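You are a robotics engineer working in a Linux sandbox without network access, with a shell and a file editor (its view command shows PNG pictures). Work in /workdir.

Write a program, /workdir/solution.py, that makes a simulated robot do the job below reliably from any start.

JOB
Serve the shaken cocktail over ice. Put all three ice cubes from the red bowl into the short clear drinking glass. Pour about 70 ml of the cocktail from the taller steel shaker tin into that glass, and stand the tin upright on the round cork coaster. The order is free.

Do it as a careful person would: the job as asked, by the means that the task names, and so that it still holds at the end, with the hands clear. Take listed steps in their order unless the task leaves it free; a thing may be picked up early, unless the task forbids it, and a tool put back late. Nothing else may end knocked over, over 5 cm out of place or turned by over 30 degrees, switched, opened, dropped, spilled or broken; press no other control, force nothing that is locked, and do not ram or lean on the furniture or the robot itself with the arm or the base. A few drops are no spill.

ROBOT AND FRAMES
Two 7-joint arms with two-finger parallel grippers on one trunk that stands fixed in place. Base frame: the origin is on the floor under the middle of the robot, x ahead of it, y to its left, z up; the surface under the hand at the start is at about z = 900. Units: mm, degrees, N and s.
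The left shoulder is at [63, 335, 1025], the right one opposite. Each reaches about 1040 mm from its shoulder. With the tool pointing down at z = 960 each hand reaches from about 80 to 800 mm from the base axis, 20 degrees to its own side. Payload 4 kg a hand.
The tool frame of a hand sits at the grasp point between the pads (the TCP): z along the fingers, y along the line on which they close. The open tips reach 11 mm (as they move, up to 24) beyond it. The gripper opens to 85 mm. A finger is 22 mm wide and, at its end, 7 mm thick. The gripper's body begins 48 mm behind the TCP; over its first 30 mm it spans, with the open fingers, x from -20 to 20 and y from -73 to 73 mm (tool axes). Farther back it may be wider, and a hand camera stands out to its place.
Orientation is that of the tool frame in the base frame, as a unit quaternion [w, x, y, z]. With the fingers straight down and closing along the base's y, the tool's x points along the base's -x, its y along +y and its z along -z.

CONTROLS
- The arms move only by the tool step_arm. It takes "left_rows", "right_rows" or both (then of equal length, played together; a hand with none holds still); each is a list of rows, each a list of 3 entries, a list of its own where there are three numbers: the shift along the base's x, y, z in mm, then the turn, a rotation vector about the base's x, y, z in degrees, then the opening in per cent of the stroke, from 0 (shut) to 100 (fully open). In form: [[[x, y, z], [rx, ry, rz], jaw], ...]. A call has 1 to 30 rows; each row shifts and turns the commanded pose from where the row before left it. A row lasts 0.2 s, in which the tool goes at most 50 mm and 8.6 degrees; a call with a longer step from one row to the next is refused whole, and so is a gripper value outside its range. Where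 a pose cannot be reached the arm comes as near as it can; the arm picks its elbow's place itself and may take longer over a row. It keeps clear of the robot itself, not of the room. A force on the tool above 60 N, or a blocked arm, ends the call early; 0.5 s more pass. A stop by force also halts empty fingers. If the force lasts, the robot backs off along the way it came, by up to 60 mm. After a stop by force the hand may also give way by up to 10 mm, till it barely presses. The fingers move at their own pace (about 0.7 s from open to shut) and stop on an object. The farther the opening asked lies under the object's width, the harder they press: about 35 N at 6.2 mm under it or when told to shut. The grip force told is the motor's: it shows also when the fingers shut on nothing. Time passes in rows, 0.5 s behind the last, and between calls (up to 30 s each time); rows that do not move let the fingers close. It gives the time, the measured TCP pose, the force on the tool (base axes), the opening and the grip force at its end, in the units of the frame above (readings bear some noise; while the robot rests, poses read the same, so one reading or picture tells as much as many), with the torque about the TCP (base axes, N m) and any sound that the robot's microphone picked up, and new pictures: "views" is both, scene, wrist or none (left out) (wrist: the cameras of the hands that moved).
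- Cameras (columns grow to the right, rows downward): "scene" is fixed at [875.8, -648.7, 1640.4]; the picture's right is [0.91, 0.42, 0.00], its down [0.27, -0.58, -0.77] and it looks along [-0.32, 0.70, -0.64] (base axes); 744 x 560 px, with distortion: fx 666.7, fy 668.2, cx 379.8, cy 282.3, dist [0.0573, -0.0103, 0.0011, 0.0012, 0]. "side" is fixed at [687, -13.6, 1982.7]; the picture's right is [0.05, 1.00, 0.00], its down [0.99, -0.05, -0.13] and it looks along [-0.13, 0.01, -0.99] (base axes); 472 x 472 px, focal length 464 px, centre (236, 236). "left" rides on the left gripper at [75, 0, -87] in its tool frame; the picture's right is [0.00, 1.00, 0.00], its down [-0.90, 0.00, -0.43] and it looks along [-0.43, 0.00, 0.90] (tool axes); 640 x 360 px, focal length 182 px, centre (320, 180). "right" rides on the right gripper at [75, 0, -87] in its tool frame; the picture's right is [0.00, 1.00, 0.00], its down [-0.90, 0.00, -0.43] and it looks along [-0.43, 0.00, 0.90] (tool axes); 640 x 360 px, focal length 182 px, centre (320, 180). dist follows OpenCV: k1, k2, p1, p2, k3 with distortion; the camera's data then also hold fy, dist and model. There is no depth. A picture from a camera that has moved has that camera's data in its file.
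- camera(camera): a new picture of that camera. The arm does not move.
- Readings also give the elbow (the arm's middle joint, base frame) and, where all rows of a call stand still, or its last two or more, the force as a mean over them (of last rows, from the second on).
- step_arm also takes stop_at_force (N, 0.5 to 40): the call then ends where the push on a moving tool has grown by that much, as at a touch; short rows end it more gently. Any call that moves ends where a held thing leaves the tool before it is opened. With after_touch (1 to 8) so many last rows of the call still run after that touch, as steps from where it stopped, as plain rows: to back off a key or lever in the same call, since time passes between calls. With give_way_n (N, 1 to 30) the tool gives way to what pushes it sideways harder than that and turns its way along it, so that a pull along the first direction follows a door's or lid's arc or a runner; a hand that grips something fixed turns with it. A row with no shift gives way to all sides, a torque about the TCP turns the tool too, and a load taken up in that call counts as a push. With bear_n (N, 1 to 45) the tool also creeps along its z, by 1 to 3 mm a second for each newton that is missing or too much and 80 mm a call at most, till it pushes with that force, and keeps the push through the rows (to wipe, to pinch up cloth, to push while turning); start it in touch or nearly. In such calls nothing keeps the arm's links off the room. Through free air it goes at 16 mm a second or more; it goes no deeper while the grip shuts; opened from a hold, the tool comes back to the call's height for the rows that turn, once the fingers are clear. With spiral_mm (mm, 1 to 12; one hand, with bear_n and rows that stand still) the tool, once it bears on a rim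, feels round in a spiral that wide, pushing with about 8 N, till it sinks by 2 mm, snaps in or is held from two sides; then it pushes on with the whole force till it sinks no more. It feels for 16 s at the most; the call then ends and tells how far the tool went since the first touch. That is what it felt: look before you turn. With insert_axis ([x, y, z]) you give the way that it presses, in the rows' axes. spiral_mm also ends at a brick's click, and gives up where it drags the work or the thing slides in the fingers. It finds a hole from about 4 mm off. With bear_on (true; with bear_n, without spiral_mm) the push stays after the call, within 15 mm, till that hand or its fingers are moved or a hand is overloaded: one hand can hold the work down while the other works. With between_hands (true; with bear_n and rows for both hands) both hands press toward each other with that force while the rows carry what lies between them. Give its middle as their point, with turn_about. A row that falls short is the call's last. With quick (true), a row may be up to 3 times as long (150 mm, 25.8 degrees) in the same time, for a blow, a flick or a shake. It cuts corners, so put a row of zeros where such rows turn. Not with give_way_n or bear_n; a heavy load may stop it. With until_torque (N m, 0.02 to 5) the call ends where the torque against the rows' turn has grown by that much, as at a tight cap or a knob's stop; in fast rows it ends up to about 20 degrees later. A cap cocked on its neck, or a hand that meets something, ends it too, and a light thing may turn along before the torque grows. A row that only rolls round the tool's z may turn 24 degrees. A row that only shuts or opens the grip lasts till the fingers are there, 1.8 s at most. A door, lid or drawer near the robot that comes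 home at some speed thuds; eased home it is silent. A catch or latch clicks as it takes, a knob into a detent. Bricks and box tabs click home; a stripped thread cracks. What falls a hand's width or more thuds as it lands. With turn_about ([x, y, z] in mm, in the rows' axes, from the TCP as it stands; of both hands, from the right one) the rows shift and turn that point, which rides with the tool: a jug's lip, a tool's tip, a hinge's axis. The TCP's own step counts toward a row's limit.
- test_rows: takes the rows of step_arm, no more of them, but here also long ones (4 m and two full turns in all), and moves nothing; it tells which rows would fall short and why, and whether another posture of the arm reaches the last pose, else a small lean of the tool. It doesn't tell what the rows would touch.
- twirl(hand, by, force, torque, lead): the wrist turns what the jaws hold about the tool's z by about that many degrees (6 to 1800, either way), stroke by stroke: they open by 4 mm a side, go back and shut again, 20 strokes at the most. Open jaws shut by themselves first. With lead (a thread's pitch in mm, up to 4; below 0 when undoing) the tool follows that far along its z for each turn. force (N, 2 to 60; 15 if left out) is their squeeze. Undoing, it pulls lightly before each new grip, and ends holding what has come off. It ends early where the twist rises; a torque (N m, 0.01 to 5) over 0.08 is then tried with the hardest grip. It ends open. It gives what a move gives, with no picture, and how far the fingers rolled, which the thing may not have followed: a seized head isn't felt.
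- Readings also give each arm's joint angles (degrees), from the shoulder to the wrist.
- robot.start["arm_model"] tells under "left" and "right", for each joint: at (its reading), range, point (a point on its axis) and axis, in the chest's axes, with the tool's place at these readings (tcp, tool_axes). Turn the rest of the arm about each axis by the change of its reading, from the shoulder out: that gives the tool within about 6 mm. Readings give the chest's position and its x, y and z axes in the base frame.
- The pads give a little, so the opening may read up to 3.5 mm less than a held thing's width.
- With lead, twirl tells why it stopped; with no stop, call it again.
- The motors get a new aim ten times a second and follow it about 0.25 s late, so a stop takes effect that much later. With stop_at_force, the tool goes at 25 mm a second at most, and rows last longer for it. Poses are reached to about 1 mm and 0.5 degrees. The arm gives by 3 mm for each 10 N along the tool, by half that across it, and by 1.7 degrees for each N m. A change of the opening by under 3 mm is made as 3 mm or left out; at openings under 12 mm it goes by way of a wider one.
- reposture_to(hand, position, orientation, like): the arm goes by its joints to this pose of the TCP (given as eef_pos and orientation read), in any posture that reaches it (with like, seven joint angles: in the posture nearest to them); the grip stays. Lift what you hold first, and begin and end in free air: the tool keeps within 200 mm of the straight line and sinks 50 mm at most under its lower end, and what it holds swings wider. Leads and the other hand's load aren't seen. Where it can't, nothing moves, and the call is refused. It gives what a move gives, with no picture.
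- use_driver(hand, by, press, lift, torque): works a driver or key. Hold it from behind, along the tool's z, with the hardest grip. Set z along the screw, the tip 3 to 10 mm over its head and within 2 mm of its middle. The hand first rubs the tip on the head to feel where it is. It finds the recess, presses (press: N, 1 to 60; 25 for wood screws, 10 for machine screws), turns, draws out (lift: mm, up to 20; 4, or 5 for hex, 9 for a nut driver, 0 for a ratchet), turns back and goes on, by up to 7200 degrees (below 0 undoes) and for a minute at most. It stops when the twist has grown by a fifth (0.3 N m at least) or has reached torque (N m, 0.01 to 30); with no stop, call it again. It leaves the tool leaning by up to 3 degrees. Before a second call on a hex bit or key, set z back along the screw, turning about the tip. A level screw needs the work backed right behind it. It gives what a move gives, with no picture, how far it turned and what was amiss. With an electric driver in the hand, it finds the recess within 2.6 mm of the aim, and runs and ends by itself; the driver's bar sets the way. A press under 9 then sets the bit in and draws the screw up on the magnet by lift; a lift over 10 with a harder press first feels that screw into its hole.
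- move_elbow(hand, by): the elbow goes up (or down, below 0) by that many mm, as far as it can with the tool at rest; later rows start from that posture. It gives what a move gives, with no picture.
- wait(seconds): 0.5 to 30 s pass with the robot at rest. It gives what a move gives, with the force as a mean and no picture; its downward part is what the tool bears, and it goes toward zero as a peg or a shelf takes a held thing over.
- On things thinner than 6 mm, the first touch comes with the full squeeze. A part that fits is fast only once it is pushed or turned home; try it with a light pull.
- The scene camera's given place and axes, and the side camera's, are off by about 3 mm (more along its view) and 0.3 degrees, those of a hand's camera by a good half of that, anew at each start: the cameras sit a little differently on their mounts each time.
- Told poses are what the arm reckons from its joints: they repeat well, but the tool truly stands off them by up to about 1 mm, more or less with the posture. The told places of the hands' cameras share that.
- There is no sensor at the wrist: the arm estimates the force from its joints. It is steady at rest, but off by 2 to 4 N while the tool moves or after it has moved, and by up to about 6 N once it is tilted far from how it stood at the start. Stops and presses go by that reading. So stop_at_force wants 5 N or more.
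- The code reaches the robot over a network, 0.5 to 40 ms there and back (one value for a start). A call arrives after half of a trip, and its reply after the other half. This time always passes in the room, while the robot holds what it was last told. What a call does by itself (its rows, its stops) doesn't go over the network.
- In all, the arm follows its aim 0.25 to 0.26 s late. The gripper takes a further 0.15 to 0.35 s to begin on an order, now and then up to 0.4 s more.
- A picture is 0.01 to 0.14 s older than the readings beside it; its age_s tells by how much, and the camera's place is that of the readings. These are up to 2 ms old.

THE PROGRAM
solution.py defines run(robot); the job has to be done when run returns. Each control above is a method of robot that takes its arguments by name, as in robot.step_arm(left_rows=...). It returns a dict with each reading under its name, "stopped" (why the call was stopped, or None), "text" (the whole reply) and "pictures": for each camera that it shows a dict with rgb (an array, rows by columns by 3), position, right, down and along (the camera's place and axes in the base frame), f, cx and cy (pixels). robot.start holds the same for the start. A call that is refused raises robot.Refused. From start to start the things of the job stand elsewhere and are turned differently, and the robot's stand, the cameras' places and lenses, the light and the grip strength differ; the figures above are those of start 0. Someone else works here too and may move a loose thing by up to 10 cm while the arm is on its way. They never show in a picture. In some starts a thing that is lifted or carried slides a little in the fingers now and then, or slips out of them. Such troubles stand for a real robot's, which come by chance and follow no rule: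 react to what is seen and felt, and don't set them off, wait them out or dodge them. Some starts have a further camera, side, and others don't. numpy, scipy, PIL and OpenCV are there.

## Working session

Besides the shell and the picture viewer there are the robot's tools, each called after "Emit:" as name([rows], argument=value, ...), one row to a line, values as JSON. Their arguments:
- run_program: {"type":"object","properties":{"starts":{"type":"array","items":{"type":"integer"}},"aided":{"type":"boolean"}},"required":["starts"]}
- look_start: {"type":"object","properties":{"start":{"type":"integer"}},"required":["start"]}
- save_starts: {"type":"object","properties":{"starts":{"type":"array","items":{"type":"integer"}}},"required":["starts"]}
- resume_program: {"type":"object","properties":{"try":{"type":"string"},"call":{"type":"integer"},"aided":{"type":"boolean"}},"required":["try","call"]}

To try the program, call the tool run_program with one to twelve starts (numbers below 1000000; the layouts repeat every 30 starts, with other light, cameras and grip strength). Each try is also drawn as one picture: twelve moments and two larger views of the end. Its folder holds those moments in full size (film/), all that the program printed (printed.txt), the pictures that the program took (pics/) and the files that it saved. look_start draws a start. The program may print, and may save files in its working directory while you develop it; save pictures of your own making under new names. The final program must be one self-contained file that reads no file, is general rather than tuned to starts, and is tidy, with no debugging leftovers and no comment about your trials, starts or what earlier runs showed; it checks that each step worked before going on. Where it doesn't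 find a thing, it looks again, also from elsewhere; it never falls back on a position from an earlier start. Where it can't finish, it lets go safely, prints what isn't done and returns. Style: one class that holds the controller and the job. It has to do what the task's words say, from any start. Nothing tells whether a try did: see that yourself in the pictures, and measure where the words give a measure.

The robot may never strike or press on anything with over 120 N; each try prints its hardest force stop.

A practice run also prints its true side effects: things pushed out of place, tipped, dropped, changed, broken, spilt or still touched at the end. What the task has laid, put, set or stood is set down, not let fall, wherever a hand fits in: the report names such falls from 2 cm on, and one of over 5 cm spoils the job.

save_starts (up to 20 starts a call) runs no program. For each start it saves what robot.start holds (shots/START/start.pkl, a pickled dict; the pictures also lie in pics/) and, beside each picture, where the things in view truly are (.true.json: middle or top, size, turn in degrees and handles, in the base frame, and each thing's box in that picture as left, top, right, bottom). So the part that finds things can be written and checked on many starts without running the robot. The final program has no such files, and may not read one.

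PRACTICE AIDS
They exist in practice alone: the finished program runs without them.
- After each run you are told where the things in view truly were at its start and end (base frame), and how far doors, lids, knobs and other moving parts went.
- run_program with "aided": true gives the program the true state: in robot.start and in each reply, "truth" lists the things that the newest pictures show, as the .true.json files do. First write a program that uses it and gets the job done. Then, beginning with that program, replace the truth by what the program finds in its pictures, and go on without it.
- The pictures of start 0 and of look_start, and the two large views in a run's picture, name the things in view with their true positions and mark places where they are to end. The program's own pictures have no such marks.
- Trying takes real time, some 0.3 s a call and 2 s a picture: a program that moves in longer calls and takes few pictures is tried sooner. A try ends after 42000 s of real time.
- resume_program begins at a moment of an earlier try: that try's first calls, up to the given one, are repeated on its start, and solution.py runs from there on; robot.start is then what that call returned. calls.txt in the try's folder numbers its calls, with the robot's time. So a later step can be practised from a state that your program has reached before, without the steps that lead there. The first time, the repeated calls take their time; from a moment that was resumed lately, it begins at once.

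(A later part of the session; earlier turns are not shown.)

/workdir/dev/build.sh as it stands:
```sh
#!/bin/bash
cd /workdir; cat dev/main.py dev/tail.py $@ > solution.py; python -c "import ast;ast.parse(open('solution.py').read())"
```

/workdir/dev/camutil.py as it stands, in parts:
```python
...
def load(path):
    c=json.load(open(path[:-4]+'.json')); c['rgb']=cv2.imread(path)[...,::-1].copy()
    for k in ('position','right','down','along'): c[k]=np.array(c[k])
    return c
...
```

```bash
cd /workdir; sed -n 520,830p dev/main.py
```

```text
        if place is not None:
            self.places[name] = place
        return place is not None and apart(place, was) < within

    def has_left(self, name, views):
        """Whether views that show only part of a thing have it clearly somewhere else."""
        place = sight(views, name, self.places[name])
        if place is None or apart(place, self.places[name]) < 15:
            return False
        self.places[name], self.unseen = place, False
        return True

    def start_over(self, name, *routes):
        """Backs the hands off a thing that has moved, and searches for it if it is out of sight."""
        for hand, *route in routes:
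            self.travel(hand, *route)
        if self.unseen:
            self.search(name)
        return False

    def bodies(self):
        """The outlines of the tin, the glass and the bowl."""
        return [carried(self.tin_pose(), outline("tin")), *(outline(name) + [*self.places[name], TABLE] for name in ("glass", "bowl"))]

    def map_tall_things(self, views):
        """Tall things stand where no view so far has seen the counter through the air."""
        for view in views:
            self.bare = np.fmax(self.bare, bareness(hide(view, self.bodies()[0]), self.counter))
        tall = (self.bare < 0.6) & (self.counter[..., 0] > 400)
        for name, (_, radius, _) in SHAPES.items():
            self.bare[apart(self.counter, self.places[name]) < radius + 25] = 1
        tall = cv2.morphologyEx((tall & (self.bare < 0.6)).astype(np.uint8), cv2.MORPH_OPEN, np.ones((3, 3), np.uint8))
        border = tall > cv2.erode(tall, np.ones((3, 3), np.uint8))
        border &= np.min([apart(self.counter, place) for place in self.places.values()], 0) < 450
        self.tall = self.counter[border][::3, :2]

    # Moving

    def note(self, reply):
        self.readings.update(reply)
        return reply

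    def pose(self, hand):
        w, x, y, z = self.readings[f"{hand}_orientation"]
        pose = np.eye(4)
        pose[:3, :3] = Rotation.from_quat([x, y, z, w]).as_matrix() @ TOOL_AXES
        pose[:3, 3] = self.readings[f"{hand}_eef_pos"]
        return pose

    def rows(self, hand, poses):
        jaw = min(100.0, self.opening[hand] / 0.85)
        return [[part.tolist() for part in gap(*pair)] + [jaw] for pair in zip([self.pose(hand), *poses], poses)]

    def move(self, hand, *route, speed=150.0, turn=35.0, **options):
        """Follows the route; returns why it didn't get to its end, or None."""
        rows = self.rows(hand, between([self.pose(hand), *route], speed / 5, turn / 5))
        for first in range(0, len(rows), 30):
            reply = self.note(self.robot.step_arm(**{f"{hand}_rows": rows[first:first + 30]}, **options))
            if reply["stopped"]:
                return reply["stopped"]
        shift, twist = gap(self.pose(hand), route[-1])
        return "it fell short" if np.linalg.norm(shift) > 8 or np.linalg.norm(twist) > 4 else None

    def travel(self, hand, *route, **options):
        why = self.move(hand, *route, **options)
        if why:
            raise RuntimeError(f"the {hand} hand didn't get through: {why}")

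    def set_fingers(self, hand, opening):
        """Gives the width that the fingers reach."""
        self.opening[hand] = opening
        self.note(self.robot.step_arm(**{f"{hand}_rows": self.rows(hand, [self.pose(hand)] * 3)}))
        return self.readings[f"{hand}_grip_width"]

    def wait(self, seconds):
        self.note(self.robot.wait(seconds=seconds))

    def reposture(self, hand, pose):
        x, y, z, w = Rotation.from_matrix(pose[:3, :3] @ TOOL_AXES).as_quat()
        self.note(self.robot.reposture_to(hand=hand, position=pose[:3, 3].tolist(), orientation=[w, x, y, z], like=POSTURES[hand]))

    def rest(self, hand):
        place, heading, pitch = LOOKOUTS[hand][0]
        self.move(hand, raised(self.pose(hand), 1230 if hand == "left" else 1130))
        self.travel(hand, frame(place, heading, GRIP_PITCH if hand == "left" and self.grip is not None else pitch))

    # Choosing routes

    def limb(self, hand, poses):
        """Balls that cover the arm and its load at these poses, and how far its joints are from their limits, in mm."""
        fingers, shoulder = poses[:, :3, 0], self.shoulder[hand]
        wrist = poses[:, :3, 3] - HAND_LENGTH * fingers
        span = np.linalg.norm(wrist - shoulder, axis=1, keepdims=True)
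        out = (wrist - shoulder) / span
        across = unit(np.cross(UP, out))
        along = (UPPER_ARM ** 2 - FOREARM ** 2 + span ** 2) / (2 * span)
        elbow = shoulder + along * out + np.sqrt(np.maximum(UPPER_ARM ** 2 - along ** 2, 0)) * np.cross(out, across)
        forearm = unit(wrist - elbow)
        bend = np.degrees(np.arccos(np.clip((forearm * fingers).sum(1), -1, 1)))
        cocked = (np.cross(forearm, across) * fingers).sum(1) * (1 if hand == "left" else -1)
        unflipped = np.degrees(np.arcsin(np.clip(np.hypot((across * fingers).sum(1), np.maximum(cocked, 0)), 0, 1)))
        ease = np.min([span[:, 0] - 250, 722 - span[:, 0], 4 * (114 - bend), 4 * (unflipped - 8)])
        spread = 1.0 if hand == "left" else max(self.opening[hand], CUBE_WIDTH) / 85
        finger = SHUT_FINGER + spread * (OPEN_FINGER - SHUT_FINGER)
        balls = np.vstack([HAND_BALLS, finger, finger * (1, -1, 1, 1)])
        if hand == "left" and self.grip is not None:
            balls = np.vstack([balls, np.c_[carried(np.linalg.inv(self.grip), TIN_BALLS[:, :3]), TIN_BALLS[:, 3]]])
        centres = np.einsum("nij,kj->nki", poses[:, :3, :3], balls[:, :3]) + poses[:, None, :3, 3]
        centres = np.concatenate([centres, wrist[:, None] + np.linspace(0.2, 1, 5)[:, None] * (elbow - wrist)[:, None]], 1)
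        radii = np.broadcast_to(np.r_[balls[:, 3], [52] * 5], centres.shape[:2])
        return np.dstack([centres, radii]).reshape(-1, 4), ease

    def swept(self, hand, *route):
        """Balls that cover the arm from where it is, along a route."""
        return self.limb(hand, between([self.pose(hand), self.pose(hand), *route], 80, 25))[0]

    def leeway(self, hand, route, posts, others):
        """The room in mm that a route leaves to the joints' limits, to each post, to tall things and to other balls."""
        balls, ease = self.limb(hand, between(route))
        count = len(posts) + 1
        posts = np.array([MAST, *posts, *((x, y, 10, TABLE + 340) for x, y in self.tall)])
        beside = np.linalg.norm(balls[:, None, :2] - posts[:, :2], axis=2) - posts[:, 2]
        above = balls[:, None, 2] - posts[:, 3]
        clear = np.hypot(np.maximum(beside, 0), np.maximum(above, 0)) + np.minimum(np.maximum(beside, above), 0)
        clear = (clear - balls[:, 3:]).min(0)
        rooms = [ease + 20, *clear[:count], clear[count:].min(initial=500)]
        if len(others):
            rooms.append((cdist(balls[:, :3], others[:, :3]) - others[:, 3] - balls[:, 3:]).min())
        return np.array(rooms)

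    def rank(self, hand, options, avoid, others=(), start=None):
        """Sorts (route, merit, label) options by their merit and the room that they leave, the best first."""
        posts = [(*self.places[name], SHAPES[name][1], TABLE + SHAPES[name][2]) for name in avoid]
        start = self.pose(hand) if start is None else start
        ranked = []
        for route, merit, label in options:
            rooms = self.leeway(hand, [start, *route], posts, others)
            ranked.append(Choice(merit - crowding(rooms), rooms.min(), route, label))
        return sorted(ranked, key=lambda choice: -choice.score)

    # Taking the tin

    def grasp_route(self, heading, way):
        return passage(frame([*self.places["tin"], self.tin_foot], heading) @ TIN_GRIP, heading, way)

    def take_tin(self):
        options = ((self.grasp_route(heading, way), 8 * (way == "low") - 0.05 * abs(heading - 35), (heading, way))
                   for heading, way in itertools.product(range(-60, 95, 5), PASSAGES))
        plan = self.rank("left", options, ["glass", "bowl"])[0]
        for pose in plan.route[:2]:
            self.travel("left", pose)
            if not self.confirm("tin", self.look("left")):
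                return self.start_over("tin", ("left", plan.route[0]))
        route = self.grasp_route(*plan.label)
        self.travel("left", *route[1:3])
        stopped = self.move("left", *route[3:], speed=60)
        slip = None
        if not stopped and 74 < self.set_fingers("left", 0) < 84:
            slip = tin_slip(self.look("left")[0], self.pose("left") @ np.linalg.inv(TIN_GRIP))
        if slip is None:
            self.set_fingers("left", 85)
            self.travel("left", *route[3::-1], speed=80)
            return False
        self.grip, self.on_coaster = np.linalg.inv(slip) @ TIN_GRIP, False
        if self.spare_place is None:
            self.spare_place = self.places["tin"]
        self.travel("left", moved(route[-1], (CARRY - self.tin_foot) * UP), speed=100)
        self.check_grip()
        return True

    def tin_pose(self):
        return frame([*self.places["tin"], self.tin_foot]) if self.grip is None else self.pose("left") @ np.linalg.inv(self.grip)

    def check_grip(self):
        """Follows the tin where it has slid in the fingers."""
        if self.readings["left_grip_width"] < 50:
            self.grip = None
            raise RuntimeError("the tin slipped out of the fingers")
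        slip = tin_slip(self.look("left")[0], self.tin_pose())
        if slip is not None:
            self.grip = np.linalg.inv(slip) @ self.grip

    # Pouring

    def pour_pose(self, heading, tilt):
        lift = np.interp(tilt, [0, 45, 66, 78], [CARRY + TIN_HEIGHT - GLASS_RIM, 55, 19, 13])
        short = np.interp(tilt, [0, 45, 66], [30, 25, 18])
        lip = np.array([*self.places["glass"], GLASS_RIM + lift]) + short * ahead(heading + 90)
        return frame(lip, heading, roll=tilt, point=(0, -TIN_RADIUS, TIN_HEIGHT)) @ self.grip

    def gauge_options(self):
        """Poses from which the right hand's camera sees the glass's rim and, as level as may be, its far wall."""
        glass = self.places["glass"]
        for heading, pitch, back, height in itertools.product(range(0, 125, 10), (25, 35, 45, 55), (95, 125), (1022, 1055)):
            watch = frame(np.array([*glass, height]) - back * ahead(heading), heading, pitch)
            eye = carried(watch, CAMERA)
            level, rim = np.array([*glass, TABLE + 34]) - eye, np.array([*glass, GLASS_RIM]) + 38 * ahead(heading) - eye
            if np.degrees(np.arctan2(-rim[2], np.hypot(*rim[:2]))) > pitch - 14:
                yield [raised(watch, 1150), watch], 6000 * np.hypot(*level[:2]) / (level @ level), (heading, pitch, back, height)

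    def plan_pour(self):
        pours = (([self.pour_pose(heading, tilt) for tilt in (0, 45, 66, 86)], -0.05 * abs(heading), heading) for heading in range(-60, 95, 5))
        plans = [(pour, self.rank("right", self.gauge_options(), ["bowl", "glass"], self.swept("left", *pour.route))[0])
                 for pour in self.rank("left", pours, ["bowl"])[:5]]
        return max(plans, key=lambda plan: plan[0].score + plan[1].score)

    def pour(self):
        for stage in (1, 2):
            pour, watch = self.plan_pour()
            heading, away = pour.label, ("right", watch.route[0])
            self.travel("right", *watch.route[:stage])
            views = self.look("right")
            self.map_tall_things(views)
            if not self.confirm("glass", views):
                return self.start_over("glass", away)
        upright, leaning = self.pour_pose(heading, 0), self.pour_pose(heading, 45)
        self.travel("left", upright, speed=120, turn=25)
        try:
            self.travel("left", leaning, speed=80, turn=20)
            self.check_grip()
            done = self.confirm("glass", self.look("right")) and self.fill(heading)
        finally:
            self.move("left", leaning, upright, speed=100, turn=25)
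        if not done:
            return self.start_over("glass", away)
        self.travel(*away)
        return True

    def fill(self, heading):
        """Tilts the tin bit by bit till the glass holds its portion; ends early if the glass has moved."""
        self.travel("left", self.pour_pose(heading, 62), speed=40, turn=10)
        view, = self.look("right")
        if not self.confirm("glass", [view]):
            return False
        rim, tilt, width = glass_rim(view, self.places["glass"]), 68.0, self.readings["left_grip_width"]
        while tilt < 96 and self.poured < PORTION - 2.5:
            self.travel("left", self.pour_pose(heading, tilt), speed=30, turn=4)
            self.wait(2.0)
            self.poured = drink_level(self.look("right")[0], rim, self.poured + 75) or self.poured
            if self.poured >= PORTION - 2.5:  # the stream makes waves: stop it and read the calm level
                self.travel("left", self.pour_pose(heading, tilt - 8), speed=40, turn=15)
                self.wait(2.0)
                self.poured = drink_level(self.look("right")[0], rim, self.poured + 30) or self.poured
            if abs(self.readings["left_grip_width"] - width) > 0.6:
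                width = self.readings["left_grip_width"]
                self.check_grip()
            tilt += np.clip((PORTION - self.poured) / 25, 0.3, 2.0)
        self.travel("left", self.pour_pose(heading, 66), speed=40, turn=15)
        return True

    # Standing the tin down

    def stand_route(self, place, foot, heading, way):
        """Poses to hold the tin over a place, to stand it there, and to leave it."""
        down = frame([*place, foot], heading) @ self.grip
        return [moved(down, (CARRY - foot) * UP), *passage(down, heading, way)[::-1]]

    def plan_stand(self, place, foot):
        away, options = unit(place - self.places["glass"]), []
        for heading, way, aside in itertools.product(range(-60, 95, 5), PASSAGES, (0, 8)):
            merit = 3 * (way == "low") - 0.03 * abs(heading - 10) - 0.6 * aside
            options.append((self.stand_route(place + aside * away, foot, heading, way), merit, (aside * away, heading, way)))
        return self.rank("left", options, ["glass", "bowl"])[0]

    def park_tin(self):
        """Stands the tin back where it was taken from."""
        plan = self.plan_stand(self.spare_place, TABLE)
        aside, *manner = plan.label
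        self.travel("left", plan.route[0], speed=120, turn=25)
        self.check_grip()
        self.touch_down(self.stand_route(self.spare_place + aside, TABLE, *manner)[1])
        self.leave_tin(TABLE, *manner)

    def touch_down(self, down):
        self.travel("left", moved(down, 14 * UP), speed=60)
        if not self.move("left", moved(down, -14 * UP), speed=10, stop_at_force=6):
            raise RuntimeError("the tin met nothing to stand on")

    def leave_tin(self, foot, heading, way):
        self.places["tin"], self.tin_foot, self.grip = self.tin_pose()[:2, 3], foot, None
        self.set_fingers("left", 85)
        route = passage(self.pose("left"), heading, way)
        self.travel("left", *route[-2::-1], speed=60)

    def overlook_options(self, place, blockers):
        """Poses from which the right hand's camera sees a place past the blocking balls."""
        poses = [frame(np.array([*place, height]) - back * ahead(heading), heading, pitch)
                 for heading, pitch, back, height in itertools.product(range(0, 125, 15), (25, 40, 55), (150, 230, 310, 400), (1130, 1200, 1280))
                 if np.degrees(np.arctan2(height + 100 - TABLE, back + 30)) > pitch - 5]
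        for pose in [*poses, frame(*LOOKOUTS["right"][0])]:
            ray = np.linspace(carried(pose, CAMERA), [*place, TABLE], 20)[:13]
            view_room = (cdist(ray, blockers[:, :3]) - blockers[:, 3]).min()
            yield [pose], -0.04 * np.linalg.norm(ray[0] - [*place, TABLE]) + 0.3 * min(view_room - 25, 0), None

    def coaster_view(self):
        """The right hand's view without the tin and the left hand."""
        balls, corners = self.swept("left"), np.array(list(itertools.product((-0.7, 0.7), repeat=3)))
        hand = [ball[:3] + ball[3] * corners for ball in balls[apart(balls, self.pose("left")[:, 3]) < 160]]
        return hide(self.look("right")[0], self.bodies()[0], *hand)

    def put_on_coaster(self):
        if self.grip is None:
            self.repeat(self.take_tin, "take the tin")
        coaster = self.places["coaster"]
        plan = self.plan_stand(coaster, COASTER_TOP)
        (aside, *manner), coming = plan.label, self.swept("left", *plan.route)
        options = [(route, merit - crowding(self.leeway("right", route * 2, (), coming)), label)
                   for route, merit, label in self.overlook_options(coaster, self.limb("left", plan.route[1][None])[0])]
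        self.travel("right", *self.rank("right", options, ["bowl", "glass"], self.swept("left"))[0].route)
        self.travel("left", plan.route[0], speed=120, turn=25)
        self.check_grip()
```

```bash
cd /workdir; sed -n 830,1080p dev/main.py; python dev/brief.py '028*' | head -80
```

```text
        self.check_grip()
        uncovered = self.coaster_view()
        if not self.confirm("coaster", [uncovered], within=12):
            return self.start_over("coaster")
        coaster = self.places["coaster"] = (coaster + self.places["coaster"]) / 2
        above, down = self.stand_route(coaster + aside, COASTER_TOP, *manner)[:2]
        self.travel("left", above, moved(down, 35 * UP), speed=80)
        self.check_grip()
        stayed = same_cork(uncovered, self.coaster_view(), coaster)
        if stayed:
            self.touch_down(self.stand_route(coaster + aside, COASTER_TOP, *manner)[1])
            stayed = same_cork(uncovered, self.coaster_view(), coaster)
        if not stayed:
            return self.start_over("coaster", ("left", above))
        self.leave_tin(COASTER_TOP, *manner)
        self.confirm("tin", self.look("left"))
        self.on_coaster = not self.unseen and apart(self.places["tin"], coaster) < 14
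        self.rest("left")
        return self.on_coaster or self.start_over("tin")

    # The ice

    def drop_route(self, heading, pitch):
        """Poses to see the glass from, to hover over it, and to let go with the fingertips just inside its mouth."""
        depth, shift = np.interp(pitch, [30, 50, 70], [2, 7, 14]), np.interp(pitch, [30, 70], [8, 0])
        release = frame(np.array([*self.places["glass"], GLASS_RIM - depth]) + shift * ahead(heading), heading, pitch, point=(22, 0, 0))
        return [moved(release, 60 * UP - 65 * ahead(heading)), moved(release, 45 * UP), release]

    def plan_drop(self):
        opening, self.opening["right"] = self.opening["right"], 40
        left_arm, plans = self.limb("left", frame(*LOOKOUTS["left"][0])[None])[0], []
        for heading, pitch in itertools.product(range(-30, 100, 10), range(30, 95, 5)):
            route = self.drop_route(heading, pitch)
            plans += self.rank("right", [(route, 0.15 * pitch - 0.03 * abs(heading - 30), (heading, pitch))], ["tin"], left_arm, route[0])
        self.opening["right"] = opening
        return max(plans, key=lambda plan: plan.score)

    def coaster_is_in_the_way(self):
        """Whether a tin on the coaster would leave the hand too little room to put ice into the glass."""
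        self.places["tin"] = self.places["coaster"]
        room = self.plan_drop().room
        self.places["tin"] = self.spare_place
        return room < 20 and self.plan_drop().room > room

    def overview(self):
        """Views of the counter with the arms at rest, always from the same places."""
        self.rest("right")
        self.set_fingers("right", 85)
        self.reposture("right", frame(*LOOKOUTS["right"][0]))
        return self.look("scene", "side", "left", "right")

    def serve_ice(self):
        latest, misses, lost = self.overview(), [], False
        self.map_low_things(latest)
        for _ in range(16):
            if not lost:
                tidy, bodies = latest, self.bodies()
            cubes = self.cubes_in_bowl()
            if lost and len(cubes) < CUBES - self.served:
                cubes = self.stray_cube(tidy, latest, bodies + self.bodies(), misses) or cubes
            glass, gripped = self.places["glass"], cubes and self.grip_cube(cubes, misses)
            released = gripped and self.deliver_cube()
            before, latest = latest, self.overview()
            if gripped:
                changed = glass_change(before, latest, self.places["glass"])
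                lost = not (released or apart(glass, self.places["glass"]) < 7 and changed > 1.15)
            if gripped and not lost:
                self.served, misses = self.served + 1, []
            if self.served == CUBES:
                return

    def map_low_things(self, views):
        views = [hide(view, *self.bodies()) for view in views]
        taken = cv2.morphologyEx((clutter(views, self.counter) > 0.2).astype(np.uint8), cv2.MORPH_CLOSE, np.ones((5, 5), np.uint8))
        places = self.counter[::3, ::3][taken[::3, ::3] > 0]
        places = places[(apart(places, self.places["bowl"]) > 110) & (places[:, 0] > 400) & (apart(places, self.shoulder["right"]) < 1000)]
        self.low = np.array([(x, y, z, 10) for x, y, _ in places for z in (TABLE + 20, TABLE + 50)]).reshape(-1, 4)

    def peek(self, place, bearings):
        """Views of a place on the counter from several sides."""
        views = []
        for bearing in bearings:
            options = []
            for heading, pitch, (away, height) in itertools.product(range(-45, 91, 45), (90, 70, 50, 30), ((95, 1120), (110, 1170), (130, 1260))):
                eye = np.array([*place, height]) + away * ahead(bearing)
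                pose = frame(eye, heading, pitch, point=CAMERA)
                forward, _, up = unit(np.array([*place, TABLE + CUBE_HEIGHT]) - eye) @ pose[:3, :3]
                if -28 < np.degrees(np.arctan2(up, forward)) < 8:
                    options.append(([pose], -0.25 * (height - 1120) - 0.1 * abs(pitch - 90) - 0.05 * abs(heading), None))
            choice = self.rank("right", options, SHAPES)[0]
            if choice.room > 10:
                self.move("right", *choice.route)
                views += self.look("right")
        return views

    def cubes_in_bowl(self):
        self.opening["right"] = 85
        for _ in range(3):
            views = self.peek(self.places["bowl"], (90, 180, -90))
            self.unseen = not views
            if views and self.confirm("bowl", views):
                cubes = find_cubes(views, self.places["bowl"], 46, CUBES - self.served, BOWL_FLOOR)
                return [cube for cube in cubes if cube[3] > 0.08]
            self.start_over("bowl")
        return []

    def stray_cube(self, befores, views, bodies, misses):
        """A cube that has come to lie on the counter between two overviews, if there is one."""
        plane = grid(*COUNTER, 3.0, TABLE + 12)
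        scores = novelty(befores, views, plane, bodies)
        for miss in misses:
            scores[apart(plane, miss) < 25] *= 0.85
        score, place = peak(scores, plane)
        if score < 1.3:
            return []
        views = self.peek(place, (90, 180, -90, 0))
        return find_cubes(views, place, 8, 1, TABLE) if views else [np.array([*place, 0, 0])]

    def in_bowl(self, cube):
        return apart(cube, self.places["bowl"]) < 70

    def pick_options(self, cube, cubes, misses):
        """Ways to grip a cube, better where they leave room to the bowl and to the other cubes."""
        in_bowl = self.in_bowl(cube)
        floor = BOWL_FLOOR if in_bowl else TABLE
        headings = [heading for heading in cube[2] % 90 + np.arange(-180, 181, 90) if -80 < heading < 135]
        manners = itertools.product((90, 78, 102), (0, -6, 6, -12, 12), (0, -4, 4)) if in_bowl else ((pitch, 0, 0) for pitch in (90, 72, 56, 44, 35))
        for heading, (pitch, aside, slide) in itertools.product(headings, list(manners)):
            opening = 44 + 2 * abs(aside) if in_bowl else 62
            lean = abs(np.cos(np.radians(pitch)))
            tips = np.array([*cube[:2], floor + 11 * lean]) + (slide + 10 * np.cos(np.radians(pitch))) * ahead(heading) + aside * ahead(heading + 90)
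            pose = frame(tips, heading, pitch, point=(23, 0, 0))
            ends, outside = (carried(pose, points) for points in claw(opening))
            rooms = [np.maximum(bowl_radius(outside[:, 2]) - apart(outside, self.places["bowl"]), outside[:, 2] - BOWL_RIM).min()] if in_bowl else []
            for other in cubes:
                if other is not cube:
                    offset = (ends[:, :2] - other[:2]) @ [1, 1j] * np.exp(-1j * np.radians(other[2]))
                    rooms.append(np.maximum(np.abs(offset.real), np.abs(offset.imag)).min() - CUBE_WIDTH / 2)
            failed = sum(apart(miss, cube) < 10 and abs(miss[2] - heading) < 20 for miss in misses)
            merit = (-20 * np.exp(-np.maximum(rooms, -15) / 3).sum() - 0.6 * abs(aside) - 0.8 * abs(slide) - 0.04 * abs(heading - 20)
                     - 60 * (pitch != 90) - 0.3 * abs(pitch - 90) - 25 * failed + 100 * min(cube[3], 0.15))
            near = moved(pose, 32 * UP if in_bowl else -45 * pose[:3, 0])
            above = frame([*near[:2, 3], CARRY], heading, pitch if in_bowl else pitch - 15)
            yield [above, near, pose], merit, (cube, heading, pitch, opening)

    def low_things_near(self, place):
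        """Balls for the bowl and the low things round a place on the counter."""
        bowl = [(*(self.places["bowl"] + bowl_radius(z) * ahead(angle)[:2]), z, 8) for z in np.linspace(TABLE + 10, BOWL_RIM - 8, 5) for angle in range(0, 360, 12)]
        return np.vstack([bowl, self.low[apart(self.low, place) < 330]])

    def grip_cube(self, cubes, misses):
        """Grips a cube. Its sides taper, so it holds only in upright fingers that reach right down to its foot."""
        options = sorted((option for cube in cubes for option in self.pick_options(cube, cubes, misses)), key=lambda option: -option[1])
        in_bowl = self.in_bowl(cubes[0])
        self.opening["right"] = 62
        others = () if in_bowl else self.low_things_near(cubes[0])
        choice = self.rank("right", options[:30], ["glass", "tin"], others)[0]
        (above, near, down), (cube, heading, pitch, opening) = choice.route, choice.label
        misses.append(np.array([*cube[:2], heading]))
        self.opening["right"] = opening
        if choice.room < -10 or self.move("right", above) or in_bowl and self.has_left("bowl", self.look("right")):
            return False
        self.move("right", near, speed=80)
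        self.move("right", down, speed=25, stop_at_force=14)
        if gap(down, self.pose("right"))[0][2] < 9 and self.set_fingers("right", 36) < 39:
            self.move("right", moved(down, -3 * UP), speed=25)
            self.set_fingers("right", 18)
            if self.holds_cube() and pitch != 90:
                self.slide_cube(cube, others)
            elif self.holds_cube():
                return True
        self.set_fingers("right", opening)
        self.move("right", moved(self.pose("right"), gap(down, near)[0]), speed=80)
        return False

    def slide_cube(self, cube, others):
        """Slides a gripped cube to where upright fingers can take it."""
        pose = moved(self.pose("right"), 2 * UP)
        if self.in_bowl(cube):
            self.move("right", moved(pose, [*(0.6 * (self.places["bowl"] - cube[:2])), 0]), speed=25, stop_at_force=12)
            return
        options = []
        for bearing, length in itertools.product(range(0, 360, 20), (40, 80, 120, 170, 220)):
            shift = length * ahead(bearing)
            beyond = max(apart(cube[:2] + shift[:2], self.shoulder["right"]) - DOWNWARD_REACH, 0)
            options.append(([moved(pose, shift)], -0.5 * beyond - 0.02 * length, None))
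        self.move("right", *self.rank("right", options, ["glass", "tin"], others)[0].route, speed=50)

    def holds_cube(self):
        return self.opening["right"] < 20 and 21 < self.readings["right_grip_width"] < 36

    def carry_options(self, goal):
        """Routes to a pose, better where they pass over bare counter."""
        start = self.pose("right")
        halfway = moved(start, gap(start, goal)[0] / 2)
        halfway[:3, :3] = Rotation.from_rotvec(gap(start, goal)[1] / 2, degrees=True).as_matrix() @ start[:3, :3]
        across = unit(np.cross(gap(start, goal)[0], UP) + 1e-6)
        for aside, up in itertools.product(range(-150, 151, 50), (0, 70)):
            route = [moved(halfway, aside * across + up * UP), goal]
            path = between([start, *route], 20, 90)[:, :3, 3]
            overflown = (cdist(path[:, :2], self.low[:, :2]).min(1, initial=500) < 25).sum()
            yield route, -1.5 * overflown - 0.04 * abs(aside) - 0.1 * up, None

    def deliver_cube(self):
        """Carries the held cube to the glass and lets it go there; tells whether it was held till then."""
        if not self.carry(raised(self.pose("right"), CARRY), speed=120):
            return False
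        for _ in range(5):
            plan = self.plan_drop()
            if plan.room < 0:
                raise RuntimeError("the hand has no room over the glass")
            via, lookout = self.rank("right", self.carry_options(plan.route[0]), SHAPES)[0].route
            if not self.carry(via, lookout):
                return False
            if self.confirm("glass", self.look("right")):
                _, hover, release = self.drop_route(*plan.label)
                if not self.carry(hover):
                    return False
                fingers = carried(self.pose("right"), claw(CUBE_WIDTH)[0])
                if not self.has_left("glass", [hide(view, fingers) for view in self.look("right")]):
                    stopped, held = self.move("right", release, speed=25, stop_at_force=8), self.holds_cube()
                    if not (stopped and held):
                        self.set_fingers("right", max(self.readings["right_grip_width"], CUBE_WIDTH) + 7)
                        self.travel("right", hover, speed=80)
                        self.move("right", lookout)
                        return held
                if not self.carry(hover, lookout):
                    return False
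            self.start_over("glass")
        raise RuntimeError("couldn't bring the ice over the glass")

    def carry(self, *route, speed=180):
        """Moves the held cube; tells whether it is still held."""
        why = self.move("right", *route, speed=speed, turn=40)
        if why and self.holds_cube():
            self.wait(1.0)
            if self.holds_cube():
                raise RuntimeError(f"the right hand didn't get through: {why}")
        return self.holds_cube()

    def return_cube(self):
        above = frame([*self.places["bowl"], CARRY], 0, 90)
        self.move("right", raised(self.pose("right"), 1130))
        self.travel("right", above)
        self.move("right", moved(above, (BOWL_FLOOR + 23 - CARRY) * UP), speed=25, stop_at_force=8)
        self.set_fingers("right", 44)


def run(robot):
    Bartender(robot).work()
== 028_start10
 rooms take_tin:108 plan_pour:122 plan_pour:124 plan_drop:65 plan_stan:58 put_on_co:88 grip_cube:149 plan_drop:65 deliver_c:32 grip_cube:146 plan_drop:65 deliver_c:33 grip_cube:118 plan_drop:67 deliver_c:32 grip_cube:20 slide_cub:37 grip_cube:47 slide_cub:40 grip_cube:24 watch ['58', '54']
 sight ti79 ti81 gl91 gl91 gl92 gl91 co94 ti83 bo89 bo93 bo89 bo94 gl69 gl58 bo88 bo96 bo90 bo91 bo90
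 level 12 35 52 59 64 78 76 | cork ['0.73 n 1461', '0.67 n 430'] | change ['0.79', '2.82', '0.78'] | cubes [['0.29', '0.29', '0.25'], ['0.26', '0.23', '0.22'], ['0.23', '0.19'], ['0.21', '0.03'], ['0.23'], ['0.21', '0.03'], ['0.26'], ['0.23', '0.03'], ['0.2']]
 slips <0,0,0.5 p0.0> <-22,0,-11.7 p10.0> <-1,0,0.0 p0.5> <4,0,3.0 p-0.5> <-0,0,0.0 p0.0> w ['31.50', '18.40', '31.50', '29.20', '17.70', '29.20', '29.20', '29.20']
  !  155.8  deliver_cube -> False
  !  226.4  deliver_cube -> False
  !  242.1  stray_cube([view,view,view,view],[view,view,view,view],[arr(48, 3),arr(48, 3),arr(48, 3),arr(48, 3),arr(48, 3),arr(48, 3)],[[599.0,)
  !  242.1     peak in stray_cube [5.17,[814.0, -162.0]]
  !  246.9  stray_cube -> [[809.0, -165.0, 7.5, 0.23]]
  !  256.6   slide_cube([809.0, -165.0, 7.5, 0.23],arr(510, 4))
  !  256.6    rank in slide_cube Choice(-36.0,room 37,None)
  !  261.8   slide_cube -> None
  !  265.0  grip_cube -> False
  !  282.8  stray_cube([view,view,view,view],[view,view,view,view],[arr(48, 3),arr(48, 3),arr(48, 3),arr(48, 3),arr(48, 3),arr(48, 3)],[[599.0,)
  !  282.8     peak in stray_cube [4.99,[775.0, -381.0]]
  !  289.9  stray_cube -> [[774.0, -382.0, 7.5, 0.26]]
  !  304.5   slide_cube([774.0, -382.0, 7.5, 0.26],arr(524, 4))
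  !  304.5    rank in slide_cube Choice(-7.6,room 40,None)
  !  308.7   slide_cube -> None
  !  312.0  grip_cube -> False
  !  330.9  stray_cube([view,view,view,view],[view,view,view,view],[arr(48, 3),arr(48, 3),arr(48, 3),arr(48, 3),arr(48, 3),arr(48, 3)],[[599.0,)
  !  330.9     peak in stray_cube [5.42,[694.0, -528.0]]
  !  336.1  stray_cube -> [[695.0, -529.0, 7.5, 0.2]]
  !  348.0   move(right,<696,-530,1050.0 h7 p89.8 r-0.1>,speed=120,turn=40) -> it fell short at <694,-530,1028.5 h7 p90.1 r-0.3> F[-0.2, -1.4, 0.7] w29.2 
  !  349.5 let_go()
  !  350.3   move(right,<695,-530,1130.0 h7 p90.1 r-0.3>) -> it fell short at <694,-530,1030.3 h7 p90.1 r-0.3> F[-2.0, -1.8, 0.7] w29.2 
  !  358.3   move(right,<577,-249,927.0 h-0 p90.0 r0.0>,speed=25,stop_at_force=8) -> stopped in row 22 (right hand): the force on the tool changed by as much as was asked; the commanded pose now
  !  366.2 let_go -> None
== 028_start16
 rooms take_tin:54 plan_pour:-11 plan_pour:12 plan_drop:60 plan_stan:23 put_on_co:76 grip_cube:53 plan_drop:60 deliver_c:33 grip_cube:84 plan_drop:60 deliver_c:34 grip_cube:69 plan_drop:61 deliver_c:34 grip_cube:17 plan_drop:61 deliver_c:58 grip_cube:92 plan_drop:61 deliver_c:34 grip_cube:-5 grip_cube:-1 grip_cube:-6 grip_cube:-14 grip_cube:-1 grip_cube:-7 grip_cube:-4 grip_cube:-1 grip_cube:-14 grip_cube:-17 grip_cube:-17 watch ['6', '13']
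 sight ti68 ti54 gl77 gl84 gl89 gl89 co59 ti74 bo64 bo72 bo66 bo69 gl55 gl43 bo67 bo75 bo68 gl52 gl41 bo65 bo78 bo68 bo66 bo64 bo66 bo67 bo64 bo66 bo66 bo66 bo67 bo65
 level 0 35 48 57 74 69 | cork ['0.72 n 1660', '0.51 n 393'] | change ['0.61', '2.73', '0.53', '2.15', '0.62'] | cubes [['0.26', '0.25', '0.17'], ['0.23', '0.19', '0.14'], ['0.23', '0.17'], ['0.23', '0.05'], ['0.09'], ['0.23'], ['0.03'], ['0.15'], ['0.03'], ['0.15'], ['0.03'], ['0.12'], ['0.03'], ['-0.01'], ['0.03'], ['0.13'], ['0.03'], ['-0.1'], ['0.03'], ['-0.1'], ['0.03'], ['0.13'], ['0.03'], ['-0.01'], ['0.03'], ['0.11'], ['0.03'], ['-0.01']]
 slips <-2,0,4.0 p-1.0> <-0,0,0.2 p0.0> <-1,0,0.0 p0.5> <1,0,0.3 p-0.5> <0,0,-0.2 p0.0> w ['32.00', '18.00', '32.00', '31.60', '18.40', '28.40', '31.60', '18.40']
  !  152.5  deliver_cube -> False
  !  224.2  deliver_cube -> False
  !  239.0  stray_cube([view,view,view,view],[view,view,view,view],[arr(48, 3),arr(48, 3),arr(48, 3),arr(48, 3),arr(48, 3),arr(48, 3)],[[638.0,)
  !  239.0     peak in stray_cube [6.97,[604.0, -45.0]]
  !  248.9  stray_cube -> [[600.0, -44.0, 7.5, 0.09]]
  !  301.9  deliver_cube -> False
  !  317.9  stray_cube([view,view,view,view],[view,view,view,view],[arr(48, 3),arr(48, 3),arr(48, 3),arr(48, 3),arr(48, 3),arr(48, 3)],[[611.0,)
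  !  317.9     peak in stray_cube [5.91,[604.0, 198.0]]
  !  322.1   move(right,<468,198,1012.6 h-0 p70.0 r0.0>) -> it fell short at <489,71,1017.9 h-0 p75.1 r-0.1> F[1.1, -1.2, 1.4] w85.2 
  !  326.7  stray_cube -> [[601.0, 192.0, 7.5, 0.15]]
  !  328.9   move(right,<569,188,1050.0 h7 p41.0 r0.0>) -> it fell short at <564,108,1015.4 h1 p68.0 r0.2> F[0.6, 0.2, 4.0] w62.1 
  !  328.9  grip_cube -> False
  !  351.5  stray_cube([view,view,view,view],[view,view,view,view],[arr(48, 3),arr(48, 3),arr(48, 3),arr(48, 3),arr(48, 3),arr(48, 3)],[[611.0,)
  !  351.5     peak in stray_cube [4.80,[604.0, 198.0]]
  !  356.0   move(right,<468,198,1012.6 h-0 p70.0 r0.0>) -> it fell short at <489,73,1017.9 h-0 p74.7 r0.2> F[0.6, -0.3, 2.3] w85.2 
  !  360.7  stray_cube -> [[601.0, 192.0, 0.0, 0.15]]
  !  362.1   move(right,<569,192,1050.0 h-0 p41.0 r0.0>) -> it fell short at <564,110,1015.5 h-0 p67.9 r-0.2> F[-0.9, -1.0, 1.7] w62.1 
  !  362.1  grip_cube -> False
  !  386.1  stray_cube([view,view,view,view],[view,view,view,view],[arr(48, 3),arr(48, 3),arr(48, 3),arr(48, 3),arr(48, 3),arr(48, 3)],[[611.0,)
  !  386.1     peak in stray_cube [4.09,[604.0, 198.0]]
  !  390.4   move(right,<468,198,1012.6 h-0 p70.0 r0.0>) -> it fell short at <489,72,1016.0 h-0 p74.7 r-0.1> F[1.6, 0.4, 2.7] w85.2 
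  !  394.1  stray_cube -> [[600.0, 192.0, 7.5, 0.12]]
  !  395.6   move(right,<568,188,1050.0 h7 p41.0 r0.0>) -> it fell short at <564,109,1016.1 h1 p67.9 r0.3> F[1.7, 0.2, 2.4] w62.1 
  !  395.6  grip_cube -> False
  !  417.4  stray_cube([view,view,view,view],[view,view,view,view],[arr(48, 3),arr(48, 3),arr(48, 3),arr(48, 3),arr(48, 3),arr(48, 3)],[[611.0,)
  !  417.4     peak in stray_cube [3.99,[625.0, 201.0]]
  !  421.6   move(right,<489,201,1012.6 h-0 p70.0 r0.0>) -> it fell short at <504,80,1018.5 h0 p74.7 r-0.2> F[-1.0, 1.1, 1.1] w85.2 
  !  422.8  stray_cube -> [[625.0, 208.0, 67.5, -0.01]]
  !  422.8  grip_cube -> False
  !  439.4  stray_cube([view,view,view,view],[view,view,view,view],[arr(48, 3),arr(48, 3),arr(48, 3),arr(48, 3),arr(48, 3),arr(48, 3)],[[611.0,)
  !  439.4     peak in stray_cube [3.55,[601.0, 198.0]]
  !  443.5   move(right,<465,198,1012.6 h-0 p70.0 r0.0>) -> it fell short at <487,71,1018.0 h-0 p74.7 r-0.1> F[-0.9, 0.6, 0.5] w85.2 
  !  447.6   move(right,<560,103,1012.6 h-0 p70.0 r0.0>) -> it fell short at <512,81,1016.7 h0 p73.3 r-0.2> F[0.1, -0.2, 2.4] w85.2 
  !  447.6  stray_cube -> [[601.0, 193.0, 0.0, 0.13]]
  !  449.0   move(right,<569,193,1050.0 h-0 p41.0 r0.0>) -> it fell short at <512,81,1017.0 h0 p73.2 r-0.2> F[0.1, -0.1, 2.4] w62.1 
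  !  449.0  grip_cube -> False
  !  468.9  stray_cube([view,view,view,view],[view,view,view,view],[arr(48, 3),arr(48, 3),arr(48, 3),arr(48, 3),arr(48, 3),arr(48, 3)],[[611.0,)
  !  468.9     peak in stray_cube [3.87,[625.0, 183.0]]
  !  473.1   move(right,<489,183,1012.6 h-0 p70.0 r0.0>) -> it fell short at <503,76,1016.8 h-0 p74.1 r-0.4> F[0.5, 1.9, 2.3] w85.2 
  !  474.3  stray_cube -> [[626.0, 190.0, 75.0, -0.1]]
  !  475.4   move(right,<595,198,1050.0 h-15 p41.0 r0.0>) -> it fell short at <587,108,1019.7 h-3 p64.4 r-0.3> F[0.5, -0.4, 3.3] w62.1 
  !  475.4  grip_cube -> False
  !  492.1  stray_cube([view,view,view,view],[view,view,view,view],[arr(48, 3),arr(48, 3),arr(48, 3),arr(48, 3),arr(48, 3),arr(48, 3)],[[611.0,)
  !  492.1     peak in stray_cube [2.98,[625.0, 183.0]]
  !  496.2   move(right,<489,183,1012.6 h-0 p70.0 r0.0>) -> it fell short at <503,77,1017.0 h0 p73.9 r-0.1> F[0.2, 0.7, 2.1] w84.8 
  !  497.8  stray_cube -> [[622.0, 176.0, 105.0, -0.1]]Traceback (most recent call last):
  File "/workdir/dev/brief.py", line 8, in <module>
    print(' level',' '.join(x[:-3] for x in g(r'drink_level.*-> (.*)') if x!='0.00'),'| cork',g(r'  cork (.*)'),'| change',g(r'glass_change.*-> (.*)'),'| cubes',[re.findall(r'(-?[\d.]+)\]',x) for x in g(r'find_cubes.*-> (.*)')])
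    ~~~~~^^^^^^^^^^^^^^^^^^^^^^^^^^^^^^^^^^^^^^^^^^^^^^^^^^^^^^^^^^^^^^^^^^^^^^^^^^^^^^^^^^^^^^^^^^^^^^^^^^^^^^^^^^^^^^^^^^^^^^^^^^^^^^^^^^^^^^^^^^^^^^^^^^^^^^^^^^^^^^^^^^^^^^^^^^^^^^^^^^^^^^^^^^^^^^^^^^^^^^^^^^^^^^^^^^^^^^^^^^^
BrokenPipeError: [Errno 32] Broken pipe
```

```bash
cd /workdir; ls shots | sort -n | tr '\n' ' '; echo; python - <<'E'
import pickle,glob
for s in sorted(int(p.split('/')[1]) for p in glob.glob('shots/*/start.pkl')):
    d=pickle.load(open(f'shots/{s}/start.pkl','rb'))
    if 'side' not in d['pictures']: print(s,end=' ')
E
echo; dev/build.sh; tail -5 solution.py
```

```text
0 1 2 3 4 5 6 7 8 9 10 11 12 13 14 15 16 17 18 19 20 21 22 23 24 25 26 27 28 29 30 31 32 33 34 35 36 37 38 39 

    bot = _STATE["bot"] = Bartender(robot)
    try:
        bot.work()
    finally:
        print(f"t={bot.readings['time']} poured {bot.poured:.1f} served {bot.served} coaster {bot.on_coaster} side {'side' in robot.start['pictures']}")
```

Emit:
save_starts(starts=[100,257,1001,5003,20011,77777,123456,500001,900007,999998])

```text
shots/100: start.pkl, pics/000_scene.true.json, pics/000_right.true.json, pics/000_left.true.json, pics/000_side.true.json
shots/257: start.pkl, pics/000_scene.true.json, pics/000_right.true.json, pics/000_left.true.json, pics/000_side.true.json
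shots/1001: start.pkl, pics/000_scene.true.json, pics/000_right.true.json, pics/000_left.true.json, pics/000_side.true.json
shots/5003: start.pkl, pics/000_scene.true.json, pics/000_right.true.json, pics/000_left.true.json, pics/000_side.true.json
shots/20011: start.pkl, pics/000_scene.true.json, pics/000_right.true.json, pics/000_left.true.json, pics/000_side.true.json
shots/77777: start.pkl, pics/000_scene.true.json, pics/000_right.true.json, pics/000_left.true.json, pics/000_side.true.json
shots/123456: start.pkl, pics/000_scene.true.json, pics/000_right.true.json, pics/000_left.true.json, pics/000_side.true.json
shots/500001: start.pkl, pics/000_scene.true.json, pics/000_right.true.json, pics/000_left.true.json, pics/000_side.true.json
shots/900007: start.pkl, pics/000_scene.true.json, pics/000_right.true.json, pics/000_left.true.json, pics/000_side.true.json
shots/999998: start.pkl, pics/000_scene.true.json, pics/000_right.true.json, pics/000_left.true.json, pics/000_side.true.json
```

```bash
cd /workdir; python - <<'E'
import pickle,glob
for s in sorted(int(p.split('/')[1]) for p in glob.glob('shots/*/start.pkl')):
    d=pickle.load(open(f'shots/{s}/start.pkl','rb'))
    if s>39 or s<2: print(s,list(d['pictures']))
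E
```

```text
0 ['scene', 'right', 'left', 'side']
1 ['scene', 'right', 'left', 'side']
100 ['scene', 'right', 'left', 'side']
257 ['scene', 'right', 'left', 'side']
1001 ['scene', 'right', 'left', 'side']
5003 ['scene', 'right', 'left', 'side']
20011 ['scene', 'right', 'left', 'side']
77777 ['scene', 'right', 'left', 'side']
123456 ['scene', 'right', 'left', 'side']
500001 ['scene', 'right', 'left', 'side']
900007 ['scene', 'right', 'left', 'side']
999998 ['scene', 'right', 'left', 'side']
```

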